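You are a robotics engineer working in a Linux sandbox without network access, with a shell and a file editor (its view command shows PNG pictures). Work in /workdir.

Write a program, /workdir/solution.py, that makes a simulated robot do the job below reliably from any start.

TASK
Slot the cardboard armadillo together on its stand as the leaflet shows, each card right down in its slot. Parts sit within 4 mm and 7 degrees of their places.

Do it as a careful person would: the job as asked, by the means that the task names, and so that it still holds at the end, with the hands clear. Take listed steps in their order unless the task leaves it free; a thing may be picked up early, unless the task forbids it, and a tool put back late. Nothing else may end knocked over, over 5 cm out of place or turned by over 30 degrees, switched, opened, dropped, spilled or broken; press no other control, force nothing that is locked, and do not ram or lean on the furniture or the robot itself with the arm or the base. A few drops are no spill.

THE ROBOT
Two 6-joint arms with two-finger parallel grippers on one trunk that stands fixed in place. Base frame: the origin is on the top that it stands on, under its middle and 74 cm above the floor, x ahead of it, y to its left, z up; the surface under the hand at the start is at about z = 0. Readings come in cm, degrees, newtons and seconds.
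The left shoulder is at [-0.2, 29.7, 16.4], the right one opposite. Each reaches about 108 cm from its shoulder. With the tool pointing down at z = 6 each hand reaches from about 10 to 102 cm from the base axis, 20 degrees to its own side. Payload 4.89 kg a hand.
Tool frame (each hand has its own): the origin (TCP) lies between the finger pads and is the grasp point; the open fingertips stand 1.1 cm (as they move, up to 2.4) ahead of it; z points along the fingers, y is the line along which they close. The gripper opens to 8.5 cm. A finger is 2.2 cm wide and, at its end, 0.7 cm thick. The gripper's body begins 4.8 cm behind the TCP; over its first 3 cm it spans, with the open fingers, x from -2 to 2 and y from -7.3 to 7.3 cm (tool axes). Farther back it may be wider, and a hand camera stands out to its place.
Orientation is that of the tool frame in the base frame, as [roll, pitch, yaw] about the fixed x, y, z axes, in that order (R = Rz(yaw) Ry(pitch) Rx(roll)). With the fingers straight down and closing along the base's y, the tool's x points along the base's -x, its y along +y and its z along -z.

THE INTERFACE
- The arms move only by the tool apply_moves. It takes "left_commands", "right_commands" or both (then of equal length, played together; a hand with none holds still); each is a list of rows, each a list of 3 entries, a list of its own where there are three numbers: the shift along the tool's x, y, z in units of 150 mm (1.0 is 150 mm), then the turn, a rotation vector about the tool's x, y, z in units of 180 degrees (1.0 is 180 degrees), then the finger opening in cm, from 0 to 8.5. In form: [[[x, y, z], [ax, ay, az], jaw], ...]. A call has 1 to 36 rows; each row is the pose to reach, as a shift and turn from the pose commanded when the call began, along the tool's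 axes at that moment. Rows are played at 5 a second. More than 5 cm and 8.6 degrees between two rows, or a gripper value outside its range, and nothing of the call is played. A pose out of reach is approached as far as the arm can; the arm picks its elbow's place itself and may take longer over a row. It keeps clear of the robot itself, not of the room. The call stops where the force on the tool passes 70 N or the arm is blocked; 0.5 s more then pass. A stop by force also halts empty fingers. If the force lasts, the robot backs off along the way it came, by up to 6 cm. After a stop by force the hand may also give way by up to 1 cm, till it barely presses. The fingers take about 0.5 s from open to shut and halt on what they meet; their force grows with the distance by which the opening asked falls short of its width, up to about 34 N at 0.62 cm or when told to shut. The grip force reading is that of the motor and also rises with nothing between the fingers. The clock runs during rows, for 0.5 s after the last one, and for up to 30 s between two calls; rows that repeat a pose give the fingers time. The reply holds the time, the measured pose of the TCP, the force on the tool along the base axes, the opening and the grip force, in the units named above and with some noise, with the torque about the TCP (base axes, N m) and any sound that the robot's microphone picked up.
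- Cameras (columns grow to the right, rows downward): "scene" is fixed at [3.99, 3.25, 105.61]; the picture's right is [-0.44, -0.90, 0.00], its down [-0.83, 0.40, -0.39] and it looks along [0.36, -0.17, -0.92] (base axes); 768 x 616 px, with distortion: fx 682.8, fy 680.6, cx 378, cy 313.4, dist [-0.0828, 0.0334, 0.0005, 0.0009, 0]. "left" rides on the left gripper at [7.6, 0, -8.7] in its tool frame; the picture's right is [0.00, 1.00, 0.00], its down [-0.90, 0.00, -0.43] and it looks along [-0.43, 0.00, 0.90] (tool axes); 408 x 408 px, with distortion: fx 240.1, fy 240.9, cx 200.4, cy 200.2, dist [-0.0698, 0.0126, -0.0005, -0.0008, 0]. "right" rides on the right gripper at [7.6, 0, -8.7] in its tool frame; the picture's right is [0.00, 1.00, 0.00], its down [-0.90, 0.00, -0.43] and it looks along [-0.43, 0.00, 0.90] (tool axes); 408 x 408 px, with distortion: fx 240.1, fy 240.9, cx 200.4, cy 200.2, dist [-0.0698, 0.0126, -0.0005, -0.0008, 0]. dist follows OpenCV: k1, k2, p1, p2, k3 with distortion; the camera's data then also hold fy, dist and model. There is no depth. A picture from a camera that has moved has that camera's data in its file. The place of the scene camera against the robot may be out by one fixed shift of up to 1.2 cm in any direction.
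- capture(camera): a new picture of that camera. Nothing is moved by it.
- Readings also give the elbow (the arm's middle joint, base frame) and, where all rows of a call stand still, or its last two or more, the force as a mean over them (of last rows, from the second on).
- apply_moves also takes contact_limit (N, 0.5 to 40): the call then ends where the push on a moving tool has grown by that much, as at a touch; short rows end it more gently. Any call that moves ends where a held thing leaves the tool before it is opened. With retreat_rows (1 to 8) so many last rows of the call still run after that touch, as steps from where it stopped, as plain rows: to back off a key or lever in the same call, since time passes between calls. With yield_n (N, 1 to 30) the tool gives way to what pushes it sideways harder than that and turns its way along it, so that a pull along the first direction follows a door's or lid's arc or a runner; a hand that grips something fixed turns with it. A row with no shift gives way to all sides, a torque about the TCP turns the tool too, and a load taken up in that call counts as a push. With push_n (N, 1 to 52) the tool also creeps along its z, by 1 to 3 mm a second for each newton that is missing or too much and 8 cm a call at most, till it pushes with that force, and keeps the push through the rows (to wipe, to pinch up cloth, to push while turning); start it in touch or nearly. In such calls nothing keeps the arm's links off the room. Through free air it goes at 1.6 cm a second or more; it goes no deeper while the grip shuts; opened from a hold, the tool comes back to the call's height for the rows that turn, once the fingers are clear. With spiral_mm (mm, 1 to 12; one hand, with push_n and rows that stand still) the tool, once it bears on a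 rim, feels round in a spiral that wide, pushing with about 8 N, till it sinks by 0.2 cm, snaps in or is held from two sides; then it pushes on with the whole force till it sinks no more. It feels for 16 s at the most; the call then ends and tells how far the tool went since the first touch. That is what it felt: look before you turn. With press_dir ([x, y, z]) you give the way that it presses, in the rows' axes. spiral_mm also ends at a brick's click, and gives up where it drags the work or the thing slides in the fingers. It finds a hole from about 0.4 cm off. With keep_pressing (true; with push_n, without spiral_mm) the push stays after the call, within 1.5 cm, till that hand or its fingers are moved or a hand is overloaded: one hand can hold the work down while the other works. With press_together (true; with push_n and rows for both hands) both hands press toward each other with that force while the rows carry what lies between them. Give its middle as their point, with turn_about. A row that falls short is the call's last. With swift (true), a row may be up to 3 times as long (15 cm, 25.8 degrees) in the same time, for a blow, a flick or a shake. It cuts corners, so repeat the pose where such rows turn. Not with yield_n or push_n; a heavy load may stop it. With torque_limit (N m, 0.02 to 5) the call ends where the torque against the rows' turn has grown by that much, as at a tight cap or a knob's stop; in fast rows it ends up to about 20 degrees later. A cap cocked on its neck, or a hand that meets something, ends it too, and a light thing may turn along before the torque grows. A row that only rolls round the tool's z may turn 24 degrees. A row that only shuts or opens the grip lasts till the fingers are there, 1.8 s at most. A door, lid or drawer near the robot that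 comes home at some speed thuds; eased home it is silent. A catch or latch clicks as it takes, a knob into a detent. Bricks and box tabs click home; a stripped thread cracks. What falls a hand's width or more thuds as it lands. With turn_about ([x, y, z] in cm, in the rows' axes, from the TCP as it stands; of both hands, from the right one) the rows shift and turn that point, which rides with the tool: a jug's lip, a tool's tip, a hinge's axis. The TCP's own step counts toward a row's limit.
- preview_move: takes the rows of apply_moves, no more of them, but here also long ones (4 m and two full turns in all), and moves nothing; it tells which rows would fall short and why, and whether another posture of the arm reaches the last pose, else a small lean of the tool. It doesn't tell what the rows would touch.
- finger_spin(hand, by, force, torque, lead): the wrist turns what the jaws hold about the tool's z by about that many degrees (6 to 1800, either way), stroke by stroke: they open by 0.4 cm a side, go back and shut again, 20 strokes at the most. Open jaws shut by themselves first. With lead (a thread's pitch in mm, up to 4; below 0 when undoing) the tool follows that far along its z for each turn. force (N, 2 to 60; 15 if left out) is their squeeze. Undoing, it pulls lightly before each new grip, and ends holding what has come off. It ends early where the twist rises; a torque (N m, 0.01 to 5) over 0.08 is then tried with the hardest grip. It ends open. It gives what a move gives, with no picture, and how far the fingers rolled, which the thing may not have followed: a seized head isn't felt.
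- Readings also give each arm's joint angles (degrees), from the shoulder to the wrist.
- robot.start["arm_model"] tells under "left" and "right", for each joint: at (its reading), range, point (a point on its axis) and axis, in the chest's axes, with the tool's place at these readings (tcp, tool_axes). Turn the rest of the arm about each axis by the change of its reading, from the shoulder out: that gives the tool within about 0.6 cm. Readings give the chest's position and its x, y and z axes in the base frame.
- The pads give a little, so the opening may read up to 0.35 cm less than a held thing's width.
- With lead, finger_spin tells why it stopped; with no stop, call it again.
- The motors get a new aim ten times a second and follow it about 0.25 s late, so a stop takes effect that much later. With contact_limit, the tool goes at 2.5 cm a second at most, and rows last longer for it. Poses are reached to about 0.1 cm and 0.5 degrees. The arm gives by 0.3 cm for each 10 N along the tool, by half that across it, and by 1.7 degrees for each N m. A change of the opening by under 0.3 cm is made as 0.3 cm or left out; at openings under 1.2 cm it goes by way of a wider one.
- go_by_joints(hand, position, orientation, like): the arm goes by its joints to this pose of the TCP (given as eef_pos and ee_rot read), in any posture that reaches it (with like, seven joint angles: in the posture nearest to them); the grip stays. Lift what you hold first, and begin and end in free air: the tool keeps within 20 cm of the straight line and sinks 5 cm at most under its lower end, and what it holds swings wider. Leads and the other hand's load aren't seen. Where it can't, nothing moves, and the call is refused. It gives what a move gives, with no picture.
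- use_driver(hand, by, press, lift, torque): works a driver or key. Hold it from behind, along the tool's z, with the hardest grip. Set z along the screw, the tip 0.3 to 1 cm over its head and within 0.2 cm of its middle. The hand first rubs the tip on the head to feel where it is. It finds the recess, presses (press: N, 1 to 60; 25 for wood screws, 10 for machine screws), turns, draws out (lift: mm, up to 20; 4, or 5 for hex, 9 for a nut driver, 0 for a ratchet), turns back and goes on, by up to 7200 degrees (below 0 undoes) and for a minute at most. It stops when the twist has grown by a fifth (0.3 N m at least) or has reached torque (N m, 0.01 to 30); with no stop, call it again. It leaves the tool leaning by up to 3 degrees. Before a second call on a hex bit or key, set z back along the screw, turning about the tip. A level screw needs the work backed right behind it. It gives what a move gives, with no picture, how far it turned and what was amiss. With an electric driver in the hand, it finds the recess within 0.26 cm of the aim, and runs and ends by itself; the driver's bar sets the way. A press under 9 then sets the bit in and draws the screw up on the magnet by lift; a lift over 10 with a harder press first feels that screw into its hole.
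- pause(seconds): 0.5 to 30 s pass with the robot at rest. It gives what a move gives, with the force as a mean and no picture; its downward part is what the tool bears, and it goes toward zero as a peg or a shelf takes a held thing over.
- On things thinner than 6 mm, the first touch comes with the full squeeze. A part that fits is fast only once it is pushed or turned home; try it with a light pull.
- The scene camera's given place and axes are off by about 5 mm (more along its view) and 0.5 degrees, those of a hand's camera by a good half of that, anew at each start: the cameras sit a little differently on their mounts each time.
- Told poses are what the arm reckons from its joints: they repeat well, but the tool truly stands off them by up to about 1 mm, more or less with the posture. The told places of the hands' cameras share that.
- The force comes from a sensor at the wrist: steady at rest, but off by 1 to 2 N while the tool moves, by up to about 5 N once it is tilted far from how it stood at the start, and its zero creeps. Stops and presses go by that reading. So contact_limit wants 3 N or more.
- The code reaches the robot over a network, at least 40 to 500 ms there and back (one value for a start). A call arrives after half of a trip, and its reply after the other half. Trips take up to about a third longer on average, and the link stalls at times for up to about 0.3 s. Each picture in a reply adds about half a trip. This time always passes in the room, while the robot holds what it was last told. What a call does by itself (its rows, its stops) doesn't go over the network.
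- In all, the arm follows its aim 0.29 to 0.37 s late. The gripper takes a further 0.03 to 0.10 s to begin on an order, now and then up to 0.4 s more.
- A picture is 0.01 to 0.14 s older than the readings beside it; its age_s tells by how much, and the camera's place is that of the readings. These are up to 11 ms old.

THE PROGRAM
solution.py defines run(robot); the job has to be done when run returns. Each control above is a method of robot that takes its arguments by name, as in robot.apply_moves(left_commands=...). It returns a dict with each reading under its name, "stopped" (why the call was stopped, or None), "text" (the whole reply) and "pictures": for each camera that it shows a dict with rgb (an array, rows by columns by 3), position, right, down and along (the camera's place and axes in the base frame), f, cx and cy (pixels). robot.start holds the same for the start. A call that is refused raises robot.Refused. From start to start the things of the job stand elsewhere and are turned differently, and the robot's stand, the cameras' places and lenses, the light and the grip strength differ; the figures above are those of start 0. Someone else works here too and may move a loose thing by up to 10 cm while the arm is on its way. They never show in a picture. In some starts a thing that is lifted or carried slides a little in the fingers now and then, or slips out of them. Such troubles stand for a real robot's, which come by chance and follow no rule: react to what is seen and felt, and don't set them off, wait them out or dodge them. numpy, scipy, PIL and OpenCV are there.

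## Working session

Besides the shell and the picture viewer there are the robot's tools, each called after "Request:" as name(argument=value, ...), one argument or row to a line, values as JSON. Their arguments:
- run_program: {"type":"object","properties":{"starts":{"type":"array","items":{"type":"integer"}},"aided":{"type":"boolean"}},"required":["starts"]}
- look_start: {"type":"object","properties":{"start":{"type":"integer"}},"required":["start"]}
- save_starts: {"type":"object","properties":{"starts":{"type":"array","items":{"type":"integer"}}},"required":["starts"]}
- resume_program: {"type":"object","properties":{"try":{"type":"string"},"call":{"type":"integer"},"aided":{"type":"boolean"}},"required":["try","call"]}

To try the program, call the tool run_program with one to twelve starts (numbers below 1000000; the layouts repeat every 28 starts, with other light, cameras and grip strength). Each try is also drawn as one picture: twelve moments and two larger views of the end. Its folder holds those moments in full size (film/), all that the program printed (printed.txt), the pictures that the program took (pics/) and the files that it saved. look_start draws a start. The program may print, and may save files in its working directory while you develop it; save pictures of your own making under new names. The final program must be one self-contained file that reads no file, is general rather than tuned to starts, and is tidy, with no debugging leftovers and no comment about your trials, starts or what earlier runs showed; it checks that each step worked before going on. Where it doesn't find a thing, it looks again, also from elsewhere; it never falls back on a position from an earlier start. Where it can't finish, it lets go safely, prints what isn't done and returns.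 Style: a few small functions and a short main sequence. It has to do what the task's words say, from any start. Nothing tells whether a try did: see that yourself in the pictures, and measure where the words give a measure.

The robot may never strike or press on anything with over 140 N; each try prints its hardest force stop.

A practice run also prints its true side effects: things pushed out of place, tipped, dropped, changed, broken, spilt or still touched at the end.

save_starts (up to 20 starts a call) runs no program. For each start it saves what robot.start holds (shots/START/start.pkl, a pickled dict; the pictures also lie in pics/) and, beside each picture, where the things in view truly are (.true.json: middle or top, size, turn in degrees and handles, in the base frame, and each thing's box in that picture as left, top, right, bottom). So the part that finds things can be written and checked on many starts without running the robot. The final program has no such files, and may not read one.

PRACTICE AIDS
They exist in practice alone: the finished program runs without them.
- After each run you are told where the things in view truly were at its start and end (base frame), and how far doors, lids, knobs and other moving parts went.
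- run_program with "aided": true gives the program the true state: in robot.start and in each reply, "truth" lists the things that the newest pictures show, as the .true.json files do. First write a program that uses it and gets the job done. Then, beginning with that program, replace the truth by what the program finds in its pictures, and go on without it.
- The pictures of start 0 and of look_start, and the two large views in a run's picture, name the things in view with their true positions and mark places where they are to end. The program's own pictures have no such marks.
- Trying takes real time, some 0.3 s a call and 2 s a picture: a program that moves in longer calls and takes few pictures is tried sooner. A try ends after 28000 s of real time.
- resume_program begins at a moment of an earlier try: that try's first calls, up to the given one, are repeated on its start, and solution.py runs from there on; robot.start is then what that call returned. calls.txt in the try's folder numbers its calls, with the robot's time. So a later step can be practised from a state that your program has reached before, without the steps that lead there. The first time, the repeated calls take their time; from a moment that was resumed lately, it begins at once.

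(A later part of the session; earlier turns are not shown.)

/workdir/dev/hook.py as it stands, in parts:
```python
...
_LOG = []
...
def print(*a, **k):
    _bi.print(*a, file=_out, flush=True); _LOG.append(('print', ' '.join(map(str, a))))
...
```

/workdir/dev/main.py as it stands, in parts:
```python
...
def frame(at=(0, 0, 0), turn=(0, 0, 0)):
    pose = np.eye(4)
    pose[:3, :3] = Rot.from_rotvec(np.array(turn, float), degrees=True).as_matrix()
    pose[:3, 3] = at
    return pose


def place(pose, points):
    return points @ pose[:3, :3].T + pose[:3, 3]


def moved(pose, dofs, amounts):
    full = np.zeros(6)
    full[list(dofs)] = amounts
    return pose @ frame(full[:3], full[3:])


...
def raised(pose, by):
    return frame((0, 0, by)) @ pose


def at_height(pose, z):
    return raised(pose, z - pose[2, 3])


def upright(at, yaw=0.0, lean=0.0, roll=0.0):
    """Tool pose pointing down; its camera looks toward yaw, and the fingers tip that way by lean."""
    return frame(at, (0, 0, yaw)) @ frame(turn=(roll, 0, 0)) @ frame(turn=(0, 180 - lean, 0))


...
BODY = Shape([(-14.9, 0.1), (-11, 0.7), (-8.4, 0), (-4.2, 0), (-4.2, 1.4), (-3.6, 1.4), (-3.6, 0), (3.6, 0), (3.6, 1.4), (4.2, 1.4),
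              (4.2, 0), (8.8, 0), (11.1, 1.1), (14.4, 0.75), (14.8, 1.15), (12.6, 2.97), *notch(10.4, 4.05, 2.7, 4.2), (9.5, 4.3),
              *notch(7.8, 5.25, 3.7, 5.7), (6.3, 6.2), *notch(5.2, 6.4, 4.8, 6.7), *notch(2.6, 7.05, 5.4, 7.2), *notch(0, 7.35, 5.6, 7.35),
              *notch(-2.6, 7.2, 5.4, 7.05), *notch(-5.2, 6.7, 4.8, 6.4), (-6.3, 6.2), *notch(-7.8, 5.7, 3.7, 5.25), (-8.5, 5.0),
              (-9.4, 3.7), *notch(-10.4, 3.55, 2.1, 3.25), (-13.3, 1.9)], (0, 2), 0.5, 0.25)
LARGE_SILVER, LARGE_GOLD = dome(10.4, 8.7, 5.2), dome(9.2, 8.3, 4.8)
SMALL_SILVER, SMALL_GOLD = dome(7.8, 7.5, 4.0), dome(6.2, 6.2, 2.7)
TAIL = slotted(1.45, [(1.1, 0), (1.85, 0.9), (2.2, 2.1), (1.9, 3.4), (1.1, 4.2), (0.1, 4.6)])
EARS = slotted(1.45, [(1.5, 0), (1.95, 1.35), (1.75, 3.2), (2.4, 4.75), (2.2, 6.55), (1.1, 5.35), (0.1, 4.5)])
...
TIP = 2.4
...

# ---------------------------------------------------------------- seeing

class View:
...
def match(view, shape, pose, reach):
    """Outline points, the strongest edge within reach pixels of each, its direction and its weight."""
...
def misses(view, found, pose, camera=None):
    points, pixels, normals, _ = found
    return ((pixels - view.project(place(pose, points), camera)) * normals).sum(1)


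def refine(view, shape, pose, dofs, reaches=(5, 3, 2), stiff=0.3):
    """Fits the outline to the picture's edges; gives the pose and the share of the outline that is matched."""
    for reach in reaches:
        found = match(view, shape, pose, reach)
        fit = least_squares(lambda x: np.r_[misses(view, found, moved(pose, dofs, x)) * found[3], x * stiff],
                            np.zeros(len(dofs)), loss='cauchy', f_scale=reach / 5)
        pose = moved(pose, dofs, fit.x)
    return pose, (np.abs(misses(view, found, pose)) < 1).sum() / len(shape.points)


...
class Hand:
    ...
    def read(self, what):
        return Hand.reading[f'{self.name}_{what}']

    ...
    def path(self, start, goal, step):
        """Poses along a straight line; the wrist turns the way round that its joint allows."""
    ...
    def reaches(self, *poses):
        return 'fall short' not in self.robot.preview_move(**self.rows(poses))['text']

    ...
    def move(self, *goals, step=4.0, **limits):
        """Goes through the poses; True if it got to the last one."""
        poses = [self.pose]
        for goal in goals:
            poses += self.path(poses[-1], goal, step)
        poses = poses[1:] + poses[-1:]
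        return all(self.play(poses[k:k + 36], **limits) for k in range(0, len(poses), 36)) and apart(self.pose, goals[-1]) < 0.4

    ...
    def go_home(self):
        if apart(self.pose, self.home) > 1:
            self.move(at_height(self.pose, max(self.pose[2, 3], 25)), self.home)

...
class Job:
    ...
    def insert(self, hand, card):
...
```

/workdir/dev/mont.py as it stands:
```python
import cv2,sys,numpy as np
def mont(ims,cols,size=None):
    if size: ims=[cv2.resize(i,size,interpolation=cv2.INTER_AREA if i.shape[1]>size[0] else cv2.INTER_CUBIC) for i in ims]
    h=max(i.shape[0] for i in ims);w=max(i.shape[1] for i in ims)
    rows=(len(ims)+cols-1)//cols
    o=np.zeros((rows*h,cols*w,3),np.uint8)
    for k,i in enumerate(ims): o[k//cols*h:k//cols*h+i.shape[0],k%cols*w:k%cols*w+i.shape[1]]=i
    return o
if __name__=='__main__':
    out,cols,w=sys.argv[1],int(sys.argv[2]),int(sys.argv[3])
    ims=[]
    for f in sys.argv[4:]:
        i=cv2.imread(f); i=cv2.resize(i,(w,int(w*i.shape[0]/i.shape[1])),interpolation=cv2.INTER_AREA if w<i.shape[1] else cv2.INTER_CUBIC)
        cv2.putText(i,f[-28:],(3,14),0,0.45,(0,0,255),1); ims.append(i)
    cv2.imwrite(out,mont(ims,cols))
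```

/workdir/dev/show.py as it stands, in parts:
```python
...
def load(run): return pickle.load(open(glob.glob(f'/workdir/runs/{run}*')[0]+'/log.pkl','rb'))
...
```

```bash
cd /workdir; sed -n 420,600p dev/main.py; cat dev/hook.py dev/mk.sh; cat dev/show.py dev/rep.py dev/slides.py dev/track.py
```

```text
        rest = self.find(hand, card.board, heading(self.places[card.board]), 24) @ frame((*card.holder, 0.3))
        for lean in (0, -15, -25, -35):
            grasp = rest @ upright((card.bite[0], 0, card.bite[1]), 0, lean) @ frame((0, 0, -TIP))
            if hand.reaches(at_height(grasp, 18), grasp):
                break
        print(card.name, hand.name, 'lean', lean)
        hand.move(at_height(grasp, 14))
        if not hand.move(grasp, contact_limit=8):
            raise Setback('the fingers could not get round it')
        hand.grip(0)
        if not hand.holds():
            raise Setback('it was not between the fingers')
        hand.held = inv(hand.pose) @ rest
        hand.move(raised(grasp, 3), step=1.0)
        hand.move(at_height(grasp, 19))

    def inspect(self, hand, card):
        """Measures the card's pose in the hand, as the other hand's camera sees it beside the finger pads."""
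        eye = self.other(hand)
        eye.jaw = 8.5
        for x in (38, 32, 44):
            hand.move(upright((x, 21 * hand.side, 27), -35 * hand.side, 0, -28 * hand.side))
            middle = place(hand.pose @ hand.held, card.shape.points.mean(0))
            eye.move(upright(middle, 55 * hand.side, 27) @ frame((1.0, 0, -9.4)))
            view = eye.look()
            eye.move(eye.home)
            tool, _ = refine(view, PADS, hand.pose, (0, 2), (3, 2))
            pose = locate_card(view, card.shape, tool @ hand.held)
            if pose is not None:
                hand.held = inv(tool) @ pose
                return
        raise Setback('it cannot be made out in the hand')

    def seat(self, card, flip):
        """Where the card belongs, by the stand."""
        base = self.places['stand'] if self.mount is None else self.body @ frame((0, 0, -3.4))
        return base @ frame((card.s, 0, card.z - 1.2), (0, 0, 90 * (card.shape is not BODY) + flip))

    def hold_body(self, hand, card):
        s = -12.9 * np.sign(card.s)
        end = self.body @ frame((s, 0, 0.2), (0, 0, 180 * (s < 0)))
        grasp = end @ upright((0, 0, 0), 0, -18) @ frame((0, 0, -TIP))
        if hand.twist(grasp) > 125:
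            grasp = end @ upright((0, 0, TIP), 180)
        hand.jaw = 2.0
        hand.move(at_height(grasp, 25), raised(grasp, 3.5))
        if not hand.move(grasp, contact_limit=6):
            raise Setback('the other hand could not get round the body card')
        hand.grip(0)
        if not hand.holds():
            raise Setback('the other hand missed the body card')

    def sight(self, hand, card, flip):
        """The card's seat as seen from close over it."""
        view = hand.look()
        if self.mount is None:
            stand = locate(view, STAND, self.places['stand'], 2, 6)
            if stand is None:
                raise Setback('the stand has been moved')
            self.places['stand'] = stand
            return self.seat(card, flip)
        body, share = refine(view, BODY.part(BODY.points[:, 0] * np.sign(card.s) >= abs(card.s) - 2), self.body, (1, 5), (3, 2), 1.0)
        d = inv(self.body) @ body
        print('  body share %.2f' % share, (place(d, np.array([card.s, 0, 0])) - (card.s, 0, 0))[:2].round(2), round(heading(d), 2))
        if share < 0.3:
            raise Setback('the body card is not where it was')
        return body @ inv(self.body) @ self.seat(card, flip)

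    def lower(self, hand, card, seat):
        """Pushes the held card into its slot, trying a little to each side where it is blocked."""
        force, slack = (6, 0.06) if card.shape is LEG else (12, 0.13)
        gap = card.lead
        for x, y in ((0, 0), (0, 1), (0, -1), (1.5, 0), (-1.5, 0), (0, 2), (0, -2)):
            aim = seat @ frame((x * slack, y * slack, 0)) @ inv(hand.held)
            if not hand.move(raised(aim, gap + 0.4), contact_limit=force):
                break
            gap = hand.push_down(aim, force)
            print('  seat', (inv(seat) @ hand.pose @ hand.held)[:3, 3].round(2), bool(Hand.reading['stopped']))
            if gap > 0.7 and card.shape is LEG:
                hand.play([hand.pose] * 2, push_n=8, spiral_mm=3, press_dir=(-hand.pose[2, :3]).tolist())
                gap = hand.pose[2, 3] - aim[2, 3]
                print('  spiral', (inv(seat) @ hand.pose @ hand.held)[:3, 3].round(2), Hand.reading['text'].split('chest axes')[-1][-250:])
            if gap < 0.7:
                return
        raise Setback('it does not go into its slot')

    def press(self, hand, card, seat):
        """Lets go, and pushes on the card's top with the shut fingertips to feel that it is right down."""
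        points = card.shape.points
        top = upright(place(seat, np.array([0, 0, points[abs(points[:, 0]) < 1.15, 2].max() + TIP])), heading(hand.pose))
        hand.grip(1.3)
        hand.move(at_height(hand.pose, top[2, 3] + 2.5), step=1.5)
        hand.jaw = 0
        hand.move(raised(top, 2.5), raised(top, 1.2))
        proud = hand.push_down(top, 12)
        print('  press %.2f' % proud, bool(Hand.reading['stopped']))
        if abs(proud) > 0.3:
            raise Failed(f'the {card.name} is not right down in its slot')

    def insert(self, hand, card):
        flip = min((0, 180), key=lambda flip: hand.twist(self.seat(card, flip) @ inv(hand.held)))
        self.find(hand, 'stand', heading(self.seat(card, flip) @ inv(hand.held)))
        goal = self.seat(card, flip) @ inv(hand.held)
        hand.move(at_height(goal, 26), raised(goal, {LEG: 8.5, BODY: 6}.get(card.shape, 15 - card.z)))
        if abs(card.s) > 4:
            self.hold_body(self.other(hand), card)
        seat = self.sight(hand, card, flip)
        self.lower(hand, card, seat)
        self.press(hand, card, seat)
        if card.shape is BODY:
            self.mount = inv(self.places['stand']) @ seat

    def withdraw(self, hand):
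        """The working hand goes home, then the one that held the body card."""
        hand.go_home()
        helper = self.other(hand)
        if helper.jaw == 0:
            helper.grip(2.0)
        helper.go_home()

    def fit(self, card):
        if self.mount is None:
            hand = self.left
        else:
            hand = self.left if abs(card.s) > 4 and card.s * self.body[1, 0] > 0 else self.right
        for _ in range(5):
            try:
                if hand.held is None:
                    self.pick(hand, card)
                self.inspect(hand, card)
                self.insert(hand, card)
                return
            except Setback as setback:
                print(f'{card.name}: {setback}')
                if hand.held is None:
                    hand.grip(2.0)
            finally:
                self.withdraw(hand)
        raise Failed(f'the {card.name} could not be fitted')


def run(robot):
    job = Job(robot)
    try:
        job.survey()
        for card in steps(True)[:3]:
            job.fit(card)
        for card in steps(job.body[1, 0] > 0)[3:]:
            job.fit(card)
    except (Failed, Setback) as trouble:
        print('not done:', trouble)


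# ======== development hook (not part of the solution)
import pickle as _pk, traceback as _tb, builtins as _bi, sys as _sys
_LOG = []
_out = open('out.txt', 'w')
def print(*a, **k):
    _bi.print(*a, file=_out, flush=True); _LOG.append(('print', ' '.join(map(str, a))))
class _Tap:
    def __init__(s, r): s._r = r; s.start = r.start; s.Refused = r.Refused; _LOG.append(('start', r.start))
    def __getattr__(s, n):
        f = getattr(s._r, n)
        def g(**k):
            r = f(**k); fr = _sys._getframe(1); st = []
            while fr and len(st) < 9: st.append(fr.f_code.co_name); fr = fr.f_back
            _LOG.append(('call', n, k, r, st))
            if r.get('stopped') and 'contact_limit' not in k and 'push_n' not in k: print('   STOP', r['stopped'][:200])
            if n == 'apply_moves':
                extra = [l for l in r['text'].split('\n') if any(w in l for w in ('sound', 'reach', 'heard', 'left the', 'slip'))]
                if extra: print('   NOTE', [x for x in st if x not in('play','<genexpr>','move')][0], extra[0][:220])
            return r
        return g
def _wrap(name):
    f = globals()[name]
    def g(view, shape, pose, *a, **k):
        r = f(view, shape, pose, *a, **k)
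        _LOG.append(('fit', name, _sys._getframe(1).f_code.co_name, view.pic, view.pose, (shape.points, shape.normals, shape.rims, shape.half), pose, r))
        return r
    globals()[name] = g
_wrap('refine')
_run = run
def run(robot):
    try: _run(_Tap(robot))
    except Exception: print(_tb.format_exc()[-1500:]); _bi.print('CRASH')
    finally: _pk.dump(_LOG, open('log.pkl', 'wb'))
#!/bin/sh
cd /workdir; cat dev/main.py dev/hook.py > solution.py; python3 -c "import ast;ast.parse(open('solution.py').read())"
"""show.py RUN list | RUN idx... [-z zoom] : overlays of logged fits"""
import sys,pickle,glob,warnings
warnings.simplefilter('ignore')
sys.path.insert(0,'/workdir/dev')
from main import *
from mont import mont
np.set_printoptions(precision=2,suppress=True,linewidth=200)
def load(run): return pickle.load(open(glob.glob(f'/workdir/runs/{run}*')[0]+'/log.pkl','rb'))
def fits(L): return [e for e in L if e[0]=='fit']
def mkview(e):
    v=View(e[3],np.eye(4)); v.pose=e[4]; return v
def mkshape(e):
    s=copy.copy(STAND); s.points,s.normals,s.rims,s.half=e[5]; return s
def overlay(v,sh,poses,size=500,crop=True,label=''):
    im=np.ascontiguousarray(v.pic['rgb'][...,::-1])
    px=[v.project(place(p,sh.outline(p,v.pose[:3,3]))) for p in poses]
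    lo,hi=px[-1].min(0)-20,px[-1].max(0)+20
    lo=np.clip(lo,0,407);hi=np.clip(hi,0,407); c=(lo+hi)/2; w=max((hi-lo).max(),60)
    if not crop: c=np.array([203.5,203.5]); w=408
    k=size/w; M=np.array([[k,0,size/2-k*c[0]],[0,k,size/2-k*c[1]]])
    im=cv2.warpAffine(im,M,(size,size),flags=cv2.INTER_CUBIC)
    for q,col in zip(px[::-1],((0,0,255),(255,255,0))):
        for p in q@M[:,:2].T+M[:,2]:
            if np.abs(p).max()<5000: cv2.circle(im,(int(p[0]*8),int(p[1]*8)),8 if col[2] else 4,col,-1,cv2.LINE_AA,3)
    cv2.putText(im,label,(3,14),0,0.5,(255,255,255),1); return im
if __name__=='__main__':
    F=fits(load(sys.argv[1])); a=sys.argv[2:]
    if a[0]=='list':
        print(' '.join('%d:%s/%d=%.2f'%(i,e[2][:4],len(e[5][0]),e[7][1]) for i,e in enumerate(F)))
    else:
        crop='full' not in a; a=[int(x) for x in a if x!='full']
        ims=[overlay(mkview(F[i]),mkshape(F[i]),[F[i][6],F[i][7][0]],400 if len(a)>6 else 520,crop,'%d %s %.2f'%(i,F[i][2],F[i][7][1])) for i in a]
        cv2.imwrite('/workdir/view/a.png',mont(ims,4 if len(a)>6 else 3))
"""short report of a batch"""
import sys,glob,re,json
for d in sorted(glob.glob(f'/workdir/runs/{sys.argv[1]}*'),key=lambda d:int(d.split('start')[1])):
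    T=open(d+'/out.txt').read(); out=[]
    for l in T.split('\n'):
        m=re.match(r'(.*) (left|right) lean (-?\d+)',l)
        if m:
            out.append(''.join(w[0] for w in m[1].split()).upper()+m[2][0]+('/'+m[3] if m[3]!='0' else ''))
        elif l.startswith('  seat') or l.startswith('  spiral'):
            v=re.search(r'\[(.*?)\]',l)[1].split()
            if abs(float(v[2]))>0.25 or 'spiral' in l[:9]: out[-1]+='(%s%s)'%('B' if 'seat' in l[:7] else 'S',v[2])
        elif l.startswith('  press'):
            if abs(float(l.split()[1]))>0.15: out[-1]+='(P%s)'%l.split()[1]
        elif l.startswith('  held'):
            v=[float(x) for x in re.findall(r'-?\d+\.\d*',l)]
            if v[0]<0.65 or abs(v[1])>0.4 or abs(v[2])>0.3 or abs(v[3])>2.5: out[-1]+='(H%s)'%','.join(map(str,v))
        elif l.startswith('  locate'):
            v=[float(x) for x in re.findall(r'-?\d+\.\d*',l)]
            if out and (min(v[:2])<0.35 or max(map(abs,v[2:4]))>0.5): out.append('<'+l.strip()+'>')
        elif l.startswith('  body'):
            if float(l.split()[2])<0.4: out[-1]+='(b%s)'%l.split()[2]
        elif re.match(r'   NOTE',l): out.append('<'+l[8:].replace(' hand out of reach, approached as far as the arm can','')[:130]+'>')
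        elif not re.match(r'cal|$|   STOP|\w+[ _].*: [\[\d]',l): out.append('<'+l.strip()[:150]+'>')
    print(d[14:],' '.join(out), open(d+'/calls.txt').read().split('\n')[-2].split()[1])
"""in-hand pose of carried cards from the truth; things that jump"""
import sys; sys.path.insert(0,'/workdir/dev')
from show import *
def tool(r,h): return frame(r[h+'_eef_pos'],Rot.from_euler('xyz',r[h+'_ee_rot'],degrees=True).as_rotvec(degrees=True))
for d in sorted(glob.glob(f'/workdir/runs/{sys.argv[1]}*')):
    L=pickle.load(open(d+'/log.pkl','rb')); ref={}; n=0; last={}; out=[]
    for e in L:
        if e[0]!='call': continue
        n+=1; r=e[3]
        if e[1]!='apply_moves' or 'truth' not in r: continue
        for t in r['truth']:
            if t['name'] in('slotted stand','band board','body board','armadillo leaflet') :
                c=np.array(t['centre'][:2]+[t['yaw']/5]); 
                if t['name'] in last and norm(c-last[t['name']])>0.5: out.append('%d %s MOVED %s %s'%(n,t['name'],c-last[t['name']],[x for x in e[4] if x not in('play','<genexpr>','move')][:2]))
                last[t['name']]=c
        for h in('left','right'):
            if r[h+'_grasp_force']<10 or r[h+'_gripper_width']>0.9: ref.pop(h,None); continue
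            T=tool(r,h); C=[(place(inv(T),np.array(t['centre'])),t) for t in r['truth'] if 'size' in t and min(t['size'])==0.5]
            C=[c for c in C if abs(c[0][1])<0.4 and abs(c[0][0])<5 and -1<c[0][2]<9]
            if r[h+'_gripper_width']<0.3 and h in ref: out.append('%d %s LOST %s'%(n,ref.pop(h)[1],[x for x in e[4] if x not in('play','<genexpr>','move')][:2])); continue
            if not C or r[h+'_gripper_width']<0.3: continue
            p,t=C[0]
            if h in ref and ref[h][1]==t['name'] and norm(p-ref[h][0])>0.22: out.append('%d %s SLID %s t=%.0f %s'%(n,t['name'],p-ref[h][0],r['time'],[x for x in e[4] if x not in('play','<genexpr>','move')][:2]))
            ref[h]=p,t['name']
    print(d[14:],*out,sep='\n   ')
"""track.py RUN 'name part' from to : truth of a thing over calls"""
import sys; sys.path.insert(0,'/workdir/dev')
from show import *
L=load(sys.argv[1]); n=0
for e in L:
    if e[0]=='print' and int(sys.argv[3])<=n<=int(sys.argv[4]): print('     |',e[1][:150])
    if e[0]!='call': continue
    n+=1; r=e[3]
    if not int(sys.argv[3])<=n<=int(sys.argv[4]) or 'time' not in r: continue
    h=sys.argv[5] if len(sys.argv)>5 else 'right'
    T=[t for t in r.get('truth',[]) if sys.argv[2] in t['name']]
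    print(n,e[1][:5],[x for x in e[4] if x not in('play','<genexpr>','move')][:1],'t%.1f'%r['time'],r[h+'_eef_pos'],'w',r[h+'_gripper_width'],r[h+'_grasp_force'],'F',r[h+'_contact_force'],*[(t['centre'],t['yaw'],t['tilt']) for t in T],'STOP' if r.get('stopped') else '')
```

```bash
cd /workdir; cat > /tmp/lay.py <<'E'
import json,glob,numpy as np
for s in range(28):
    T=json.load(open(glob.glob(f'shots/{s}/pics/*scene*.true.json')[0]))
    T=T if isinstance(T,list) else T.get('things',T)
    d={t['name']:t for t in T}
    def p(n): 
        t=d.get(n); 
        return '(%4.0f %4.0f %4.0f)'%(*t['centre'][:2],t['yaw']) if t else '      ?         '
    print('%2d'%s,'stand',p('slotted stand'),'body',p('body board'),'band',p('band board'),'leaf',p('armadillo leaflet'))
print(list(d))
E
python3 /tmp/lay.py; ls runs | tail -12; cat dev/arm.py | head -70
```

```text
 0 stand (  36   -6  159) body       ?          band (  34  -30  -98) leaf (  61   -2  -90)
 1 stand (  35    1    4) body (  38   25  -90) band (  39  -28  -92) leaf (  66   -2  -90)
 2 stand (  35   -5  -53) body (  38   18  -94) band (  37  -35  -91) leaf (  66   -7  -90)
 3 stand (  36  -18 -160) body (  38   12  -89) band       ?          leaf (  66  -12  -90)
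 4 stand (  30   -2   96) body (  28   20  -90) band (  29  -34  -81) leaf (  56   -8  -89)
 5 stand (  42   -1  -33) body (  38   30  -89) band (  40  -26  -96) leaf (  66    4  -89)
 6 stand (  30   -6  -59) body (  33   20  -90) band (  34  -33  -92) leaf (  61   -3  -88)
 7 stand (  36    2 -174) body (  33   24  -92) band (  33  -31  -95) leaf (  60    2  -91)
 8 stand (  39  -12  -19) body (  38   16  -93) band (  38  -34  -88) leaf (  66   -8  -89)
 9 stand (  43    3  100) body (  38   30  -93) band (  38  -25  -90) leaf (  66    3  -90)
10 stand (  38  -18   37) body (  38   15  -90) band (  39  -41  -88) leaf (  67   -7  -90)
11 stand (  36   -7 -109) body (  33   15  -90) band       ?          leaf (  61  -14  -90)
12 stand (  29   -4   37) body (  33   25  -90) band (  36  -30  -90) leaf (  61   -3  -91)
13 stand (  30    1  160) body       ?          band (  35  -30  -91) leaf (  61   -2  -90)
14 stand (  35   -1  123) body (  33   24  -93) band (  33  -28  -85) leaf (  61   -2  -90)
15 stand (  33  -14  -74) body (  33   15  -92) band       ?          leaf (  61  -12  -90)
16 stand (  30    1 -163) body       ?          band (  28  -35  -88) leaf (  55   -8  -91)
17 stand (  33   -5   16) body       ?          band (  35  -31  -88) leaf (  61    6  -88)
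18 stand (  36   -5  124) body (  38   20  -90) band (  37  -36  -90) leaf (  66   -0  -90)
19 stand (  30   -4  161) body (  33   25  -90) band (  33  -29  -93) leaf (  61   -2  -90)
20 stand (  34    2 -158) body (  32   27  -99) band (  34  -25  -89) leaf (  61    4  -90)
21 stand (  26   -9  -81) body (  27   19  -99) band (  30  -33  -92) leaf (  56   -7  -90)
22 stand (  34   -0  -88) body (  38   30  -90) band (  39  -24  -92) leaf (  66    0  -89)
23 stand (  39    1   99) body (  33   25  -90) band (  34  -29  -87) leaf (  61   -2  -90)
24 stand (  29   -6 -124) body (  28   20  -90) band (  29  -32  -90) leaf (  56   -7  -90)
25 stand (  30   -7 -140) body (  28   20  -95) band (  30  -33  -83) leaf (  56   -7  -90)
26 stand (  31   -7 -160) body (  33   25  -90) band       ?          leaf (  61    4  -89)
27 stand (  34  -11   -6) body (  38   20  -90) band (  40  -35  -91) leaf (  65   -8  -90)
['slotted stand', 'leg card', 'small gold band', 'small silver band', 'large gold band', 'large silver band', 'ear card', 'black tail ring', 'long body card', 'armadillo leaflet', 'band board', 'body board']
017_start5
017_start7
018_start0
018_start1
018_start13
018_start16
018_start19
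018_start2
018_start21
018_start3
018_start4
018_start7


def upright(at, yaw=0.0, lean=0.0, roll=0.0):
    """Tool pose pointing down; its camera looks toward yaw, the fingers tip that way by lean."""
    return frame(at, (0, 0, yaw)) @ frame(turn=(roll, 0, 0)) @ frame(turn=(0, 180 - lean, 0))


def shifted(pose, by):
    return frame(by) @ pose


def heading(pose, centre=0.0):
    return (np.degrees(np.arctan2(-pose[0, 1], pose[1, 1])) - centre + 180) % 360 - 180 + centre


class Hand:
    reading = None

    def __init__(self, robot, name, side):
        self.robot, self.name, self.side = robot, name, side
        self.jaw, self.fix = 8.5, np.eye(4)

    def read(self, what):
        return Hand.reading[f'{self.name}_{what}']

    @property
    def pose(self):
        return frame(self.read('eef_pos'), Rot.from_euler('xyz', self.read('ee_rot'), degrees=True).as_rotvec(degrees=True))

    def path(self, start, goal, step):
        """Poses along a straight line; the wrist turns the way its joint allows."""
        yaws = [heading(pose, -35 * self.side) for pose in (start, goal)]
        tilts = [frame(turn=(0, 0, -yaw))[:3, :3] @ pose[:3, :3] for yaw, pose in zip(yaws, (start, goal))]
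        tilt = Rot.from_matrix(tilts[0].T @ tilts[1]).as_rotvec(degrees=True)
        shift = goal[:3, 3] - start[:3, 3]
        n = int(max(np.linalg.norm(shift) / step, (abs(yaws[1] - yaws[0]) + np.linalg.norm(tilt)) / 8)) + 1
        return [frame(shift * t) @ start @ frame(turn=start[2, :3] * (yaws[1] - yaws[0]) * t) @ frame(turn=tilt * t)
                for t in np.arange(1, n + 1) / n]

    def rows(self, poses):
        steps = [inv(self.pose) @ pose for pose in poses]
        return {self.name + '_commands': [[(s[:3, 3] / 15).tolist(), (Rot.from_matrix(s[:3, :3]).as_rotvec() / np.pi).tolist(), self.jaw]
                                          for s in steps]}

    def move(self, *goals, step=4.0, **limits):
        poses = [self.pose]
        for goal in goals:
            poses += self.path(poses[-1], goal, step)
        poses = poses[1:] + poses[-1:]
        for k in range(0, len(poses), 36):
            Hand.reading = self.robot.apply_moves(**self.rows(poses[k:k + 36]), **limits)
            if Hand.reading['stopped']:
                return False
        return True

    def grip(self, opening):
        self.jaw = opening
        Hand.reading = self.robot.apply_moves(**{self.name + '_commands': [[[0, 0, 0], [0, 0, 0], opening]] * 3})

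    def look(self):
        return View(self.robot.capture(camera=self.name)['pictures'][self.name], self.fix)
```

View /workdir/start0/pics/000_scene.png

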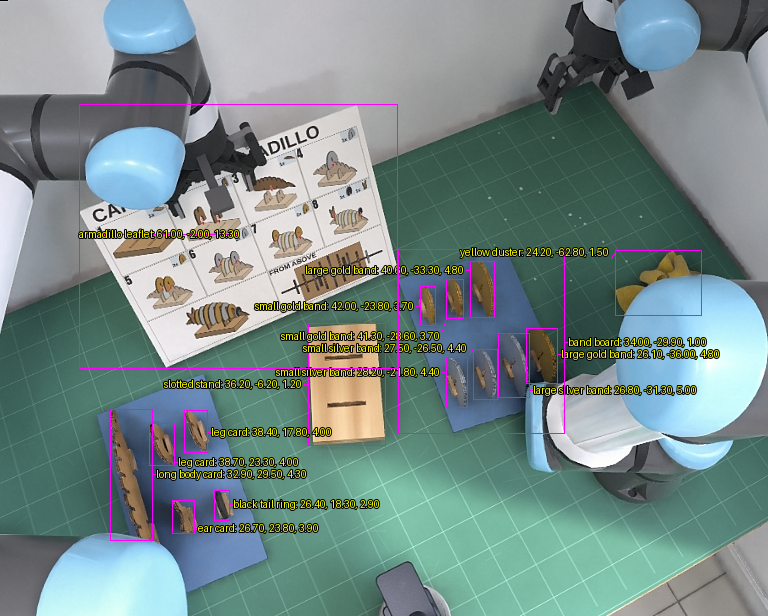

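```bash
cd /workdir; cat > /tmp/q.py <<'E'
import sys; sys.path.insert(0,'/workdir/dev')
from show import *
L=load('018_start1/'[:-1]+'') if 0 else pickle.load(open('/workdir/runs/018_start1/log.pkl','rb'))
C=[e for e in L if e[0]=='call']
for i,e in enumerate(C):
    if 'spiral_mm' in e[2]:
        for f in C[i:i+4]: print(i,f[1],[k for k in f[2] if 'comm' not in k],f[4][:3],f[3].get('stopped'))
E
python3 /tmp/q.py; grep -n -B2 -A6 sank runs/018_start1/out.txt | cut -c1-200 | head -30; python3 dev/slides.py 018 | cut -c1-170
```

```text
60 apply_moves ['push_n', 'spiral_mm', 'press_dir'] ['play', 'lower', 'insert'] stopped in row 2 (left hand): it sank and bears again, or is held from two sides; the commanded pose is now the measured one
60 apply_moves [] ['play', 'grip', 'press'] None
60 apply_moves [] ['play', '<genexpr>', 'move'] None
60 apply_moves [] ['play', '<genexpr>', 'move'] None
84 apply_moves ['push_n', 'spiral_mm', 'press_dir'] ['play', 'lower', 'insert'] None
84 apply_moves [] ['play', 'grip', 'press'] None
84 apply_moves [] ['play', '<genexpr>', 'move'] None
84 apply_moves [] ['play', '<genexpr>', 'move'] None
13-  seat [-0.01  0.03  1.48] True
14-  spiral [-0.02 -0.09  0.08] : [[1.0, 0.0, 0.0], [0.0, 1.0, 0.0], [0.0, 0.0, 1.0]]
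15:stopped in row 2 (left hand): it sank and bears again, or is held from two sides; the commanded pose is now the measured one
16-  press -0.02 True
17-  locate 98 score 0.71 share 0.68 [ 0.06 -0.06] -0.18
18-second leg card left lean 0
19-  held share 0.85 [0.06 0.04] -0.2
20-  locate 172 score 0.51 share 0.94 [-0.03  0.  ] -0.01
21-  locate 172 score 0.64 share 0.65 [-0.01 -0.  ] 0.08
018_start0
018_start1
018_start13
018_start16
018_start19
   171 large gold band SLID [ 0.02 -0.05  0.29] t=385 ['find', 'insert']
   194 small silver band SLID [-0.05 -0.05  0.23] t=444 ['find', 'insert']
   218 small silver band LOST ['inspect', 'fit']
018_start2
018_start21
   193 small silver band SLID [-0.41  0.09  0.16] t=394 ['pick', 'fit']
018_start3
018_start4
   194 small silver band SLID [-2.67  0.11 -0.04] t=444 ['pick', 'fit']
   201 armadillo leaflet MOVED [ 5.1 -2.  -0.2] ['insert', 'fit']
   201 small silver band SLID [-0.45 -0.03  0.13] t=465 ['insert', 'fit']
   202 small silver band SLID [-0.35  0.06  0.02] t=469 ['go_home', 'withdraw']
   203 armadillo leaflet MOVED [-1.2  0.   0. ] ['inspect', 'fit']
   209 armadillo leaflet MOVED [2. 0. 0.] ['insert', 'fit']
   209 small silver band SLID [-0.21  0.07 -0.12] t=489 ['insert', 'fit']
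   211 armadillo leaflet MOVED [-2.   0.1  0. ] ['inspect', 'fit']
   227 armadillo leaflet MOVED [-0.6  0.1  0. ] ['inspect', 'fit']
   234 small silver band SLID [-0.24  0.08 -0.03] t=567 ['go_home', 'withdraw']
018_start7
   96 long body card SLID [-0.06  0.05  0.45] t=185 ['pick', 'fit']
   141 large gold band SLID [-0.72  0.07  2.92] t=283 ['pick', 'fit']
   279 small gold band LOST ['find', 'insert']
```

```bash
cd /workdir; cat > dev/t_park.py <<'E'

def run(robot):
    job = Job(robot)
    for hand in job.hands: hand.move(at_height(hand.pose, 35), hand.home)
    for hand in job.hands:
        other = job.other(hand); s = other.side
        hand.jaw = 2.0
        for park in ((40, 52, 34), (50, 40, 46), (60, 38, 40)):
            hand.move(upright((36, 0, 24)))
            other.move(upright((park[0], park[1] * s, park[2])))
            print(hand.name, park, other.read('joint angles'), other.read('elbow'))
            hand.move(upright((32, 12 * s, 20)))
            for y in (15, 21, 27, 33):
                out = []
                for x in (19, 21, 24, 28, 33):
                    for lean in (0, -15, -25, -35, None):
                        if lean is None: break
                        g = upright((x + 1.9, y * s, 4.8), 0, lean) @ frame((0, 0, -TIP))
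                        if hand.reaches(frame((5,0,0)) @ at_height(g, 18), raised(g, 2), g): break
                    out.append(lean)
                print('   y', y, out)
        hand.move(upright((36, 0, 24))); other.go_home(); hand.go_home()
E
cat dev/main.py dev/t_park.py > solution.py
```

```text
(no output)
```

Request:
run_program(
  starts=[16],
  aided=true,
)

```text
start 16: the program ran to its end; ended at 79 s after 236 calls; force stops 0; side effects: none; picture: runs/019_start16/film.png
truly, at the start (base frame, cm): slotted stand middle [29.5, 0.8, 1.2], turned -163.0 degrees; leg card middle [34.0, 20.0, 4.0], turned -90.0 degrees; leg card middle [34.0, 14.5, 4.0], turned -90.0 degrees; small gold band middle [34.7, -27.9, 3.7], turned -88.0 degrees; small silver band middle [20.9, -33.2, 4.4], turned -88.0 degrees; large gold band middle [35.0, -37.5, 4.8], turned -88.0 degrees; large silver band middle [21.0, -38.0, 5.0], turned -88.0 degrees; large gold band middle [21.2, -42.8, 4.8], turned -88.0 degrees; small silver band middle [20.7, -28.4, 4.4], turned -88.0 degrees; small gold band middle [34.9, -32.7, 3.7], turned -88.0 degrees; ear card middle [22.0, 20.0, 3.9], turned -90.0 degrees; black tail ring middle [22.0, 14.5, 2.9], turned -90.0 degrees; long body card middle [27.9, 26.0, 4.3], turned 180.0 degrees; armadillo leaflet middle [55.1, -7.8, 13.3], turned -91.0 degrees; band board middle [27.9, -35.3, 1.0], turned -88.0 degrees
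truly, at the end (base frame, cm): slotted stand middle [29.5, 0.8, 1.2], turned -163.0 degrees; leg card middle [34.0, 20.0, 4.0], turned -90.0 degrees; leg card middle [34.0, 14.5, 4.0], turned -90.0 degrees; small gold band middle [34.7, -27.9, 3.7], turned -88.0 degrees; small silver band middle [20.9, -33.2, 4.4], turned -88.0 degrees; large gold band middle [35.0, -37.5, 4.8], turned -88.0 degrees; large silver band middle [21.0, -38.0, 5.0], turned -88.0 degrees; large gold band middle [21.2, -42.8, 4.8], turned -88.0 degrees; small silver band middle [20.7, -28.4, 4.4], turned -88.0 degrees; small gold band middle [34.9, -32.7, 3.7], turned -88.0 degrees; ear card middle [22.0, 20.0, 3.9], turned -90.0 degrees; black tail ring middle [22.0, 14.5, 2.9], turned -90.0 degrees; long body card middle [27.9, 26.0, 4.3], turned 180.0 degrees; red painting t-shirt middle [26.9, 53.7, 3.2], its own corners (two of the hem, then the upper outer ends) [[26.4, 61.6, 0.1], [27.4, 54.4, 0.1], [17.1, 48.8, 0.1], [34.6, 59.2, 0.1]], the middle of its top edge [24.7, 45.4, 0.5], 21% lying open; band board middle [27.9, -35.3, 1.0], turned -88.0 degrees; yellow duster middle [19.2, -67.8, 1.5], its own corners [[28.6, -74.1, 0.1], [25.9, -59.1, 2.0], [9.4, -63.0, 0.1], [16.9, -78.4, 0.1]], 30% lying open
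left (40, 52, 34) [-38.6, -22.6, 0.0, 108.8, 86.3, 90.0, -38.6] [-6.32, -31.31, 55.61]
   y 15 [0, 0, 0, 0, 0]
   y 21 [-25, -25, -15, 0, 0]
   y 27 [None, -35, -25, -15, 0]
   y 33 [None, None, -35, -15, 0]
left (50, 40, 46) [-15.1, -7.4, 0.0, 80.2, 72.8, 90.0, -15.1] [0.9, -39.91, 58.48]
   y 15 [0, 0, 0, 0, 0]
   y 21 [-15, -15, 0, 0, 0]
   y 27 [-35, -25, -15, 0, 0]
   y 33 [-25, -15, -15, 0, 0]
left (60, 38, 40) [-10.1, 5.1, 0.0, 76.9, 82.0, 90.0, -10.1] [9.79, -41.99, 58.69]
   y 15 [0, 0, 0, 0, 0]
   y 21 [-15, -15, 0, 0, 0]
   y 27 [-25, -15, -15, 0, 0]
   y 33 [-25, -15, 0, 0, 0]
right (40, 52, 34) [-38.4, -22.4, 0.0, 108.7, 86.3, 90.0, -38.4] [-6.3, 31.39, 55.7]
   y 15 [0, 0, 0, 0, 0]
   y 21 [-25, -25, -15, 0, 0]
   y 27 [None, -35, -25, -15, 0]
   y 33 [None, None, -35, -15, 0]
right (50, 40, 46) [-15.2, -7.4, 0.0, 80.1, 72.6, 90.0, -15.1] [0.89, 39.92, 58.49]
   y 15 [0, 0, 0, 0, 0]
   y 21 [-15, -15, 0, 0, 0]
   y 27 [-35, -25, -15, 0, 0]
   y 33 [-25, -15, -15, 0, 0]
right (60, 38, 40) [-10.1, 4.9, 0.0, 77.1, 82.0, 90.0, -10.1] [9.7, 41.9, 58.7]
   y 15 [0, 0, 0, 0, 0]
   y 21 [-15, -15, 0, 0, 0]
   y 27 [-25, -15, -15, 0, 0]
   y 33 [-25, -15, 0, 0, 0]
```

```bash
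cd /workdir; cp dev/main.py dev/main_v2.py
python3 - <<'E'
import re
s=open('/workdir/dev/main.py').read()

s=s.replace('''def refine(view, shape, pose, dofs, reaches=(5, 3, 2), stiff=0.3):
    """Fits the outline to the picture's edges; gives the pose and the share of the outline that is matched."""
    for reach in reaches:
        found = match(view, shape, pose, reach)
        fit = least_squares(lambda x: np.r_[misses(view, found, moved(pose, dofs, x)) * found[3], x * stiff],
                            np.zeros(len(dofs)), loss='cauchy', f_scale=reach / 5)
        pose = moved(pose, dofs, fit.x)
    return pose, (np.abs(misses(view, found, pose)) < 1).sum() / len(shape.points)
''','''def refine(views, shape, pose, dofs, reaches=(5, 3, 2), stiff=0.3):
    """Fits the outline to the pictures' edges; gives the pose and the share of the outline that is matched."""
    for reach in reaches:
        pairs = [(view, match(view, shape, pose, reach)) for view in views]
        fit = least_squares(lambda x: np.concatenate([misses(v, f, moved(pose, dofs, x)) * f[3] for v, f in pairs] + [x * stiff]),
                            np.zeros(len(dofs)), loss='cauchy', f_scale=reach / 5)
        pose = moved(pose, dofs, fit.x)
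    return pose, np.mean([(np.abs(misses(v, f, pose)) < 1).sum() for v, f in pairs]) / len(shape.points)
''')
s=re.sub(r'(?<!def )refine\(view, ','refine([view], ',s)

s=s.replace('''# ---------------------------------------------------------------- seeing
''','''def tip_ahead(opening):
    """How far the fingertips stand ahead of the TCP."""
    return np.sqrt(5.715 ** 2 - (opening / 2 - 0.58) ** 2) - 3.285


def pinches(shape):
    """Ways to take a lying card by its edges: (how askew the edges are, width, tool pose in the card's frame)."""
    for angle in range(0, 360, 5):
        axes = frame(turn=(0, angle, 0)) @ frame(turn=(90, 0, 0))
        points, normals = shape.points @ axes[:3, :3], shape.normals @ axes[:3, :3]
        for x in np.arange(points[:, 0].min() + 1, points[:, 0].max() - 1, 0.25):
            strip = abs(points[:, 0] - x) < 1.1
            ends = [strip & (y > y[strip].max() - 0.05) for y in (-points[:, 1], points[:, 1])]
            a, b = (points[end].mean(0) for end in ends)
            faces = -normals[ends[0]].mean(0), normals[ends[1]].mean(0)
            askew = max(np.degrees(np.arccos(min(1, face @ (b - a) / norm(face) / norm(b - a)))) for face in faces)
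            if askew < 28 and 3 < b[1] - a[1] < 7.9:
                yield askew, b[1] - a[1], axes @ frame((x, (a[1] + b[1]) / 2, 0.22 - tip_ahead(b[1] - a[1])))


# ---------------------------------------------------------------- seeing
''')
open('/workdir/dev/main.py','w').write(s)
h=open('/workdir/dev/hook.py').read()
h=h.replace('''    def g(view, shape, pose, *a, **k):
        r = f(view, shape, pose, *a, **k)
        _LOG.append(('fit', name, _sys._getframe(1).f_code.co_name, view.pic, view.pose, (shape.points, shape.normals, shape.rims, shape.half), pose, r))''','''    def g(views, shape, pose, *a, **k):
        r = f(views, shape, pose, *a, **k)
        for view in views: _LOG.append(('fit', name, _sys._getframe(1).f_code.co_name, view.pic, view.pose, (shape.points, shape.normals, shape.rims, shape.half), pose, r))''')
open('/workdir/dev/hook.py','w').write(h)
E
cat > /tmp/p.py <<'E'
import sys; sys.path.insert(0,'/workdir/dev')
from show import *
import time
ims=[]
for n in 'LEG BODY LARGE_SILVER LARGE_GOLD SMALL_SILVER SMALL_GOLD TAIL EARS'.split():
    sh=globals()[n]; t=time.time(); P=sorted(pinches(sh),key=lambda p:p[0]); print(n,len(P),'%.1fs'%(time.time()-t),[(round(p[0]),round(p[1],1)) for p in P[::max(1,len(P)//6)]])
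    k=10 if n=='BODY' else 26
    im=np.full((330,330,3),255,np.uint8); f=lambda p:(int(165+p[0]*k),int(280-p[2]*k))
    for p in sh.points: cv2.circle(im,f(p),1,(0,0,0),-1)
    for a,w,T in P[::-1]:
        col=(0,160,0) if a<10 else (0,160,255) if a<20 else (0,0,255)
        for s in(-1,1): cv2.line(im,*[f(place(T,np.array([x,s*w/2,0]))) for x in(-1.1,1.1)],col,1)
    ims.append(im)
cv2.imwrite('/workdir/view/a.png',mont(ims,4))
E
python3 /tmp/p.py
```

```text
LEG 572 0.1s [(0, np.float64(5.8)), (7, np.float64(6.8)), (15, np.float64(5.9)), (19, np.float64(7.8)), (23, np.float64(7.0)), (25, np.float64(7.5)), (28, np.float64(6.3))]
BODY 845 0.3s [(1, np.float64(7.3)), (10, np.float64(6.4)), (15, np.float64(7.1)), (18, np.float64(4.6)), (21, np.float64(7.0)), (24, np.float64(7.7)), (28, np.float64(7.5))]
LARGE_SILVER 50 0.1s [(20, np.float64(5.5)), (23, np.float64(7.7)), (24, np.float64(7.2)), (25, np.float64(5.7)), (26, np.float64(7.4)), (27, np.float64(6.7)), (28, np.float64(7.5))]
LARGE_GOLD 68 0.1s [(18, np.float64(7.8)), (22, np.float64(7.9)), (24, np.float64(7.8)), (25, np.float64(7.4)), (26, np.float64(7.5)), (27, np.float64(7.3)), (27, np.float64(6.9))]
SMALL_SILVER 558 0.1s [(0, np.float64(7.7)), (6, np.float64(7.5)), (10, np.float64(7.3)), (16, np.float64(7.2)), (21, np.float64(7.1)), (24, np.float64(7.2))]
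SMALL_GOLD 872 0.1s [(0, np.float64(6.1)), (6, np.float64(6.1)), (9, np.float64(6.2)), (16, np.float64(6.1)), (21, np.float64(6.0)), (24, np.float64(6.6)), (28, np.float64(6.7))]
TAIL 750 0.0s [(0, np.float64(4.6)), (4, np.float64(4.6)), (6, np.float64(4.7)), (8, np.float64(4.4)), (10, np.float64(4.6)), (15, np.float64(4.3))]
EARS 417 0.1s [(1, np.float64(4.7)), (5, np.float64(3.8)), (12, np.float64(7.3)), (12, np.float64(7.2)), (16, np.float64(4.7)), (22, np.float64(4.9)), (27, np.float64(5.0))]
```

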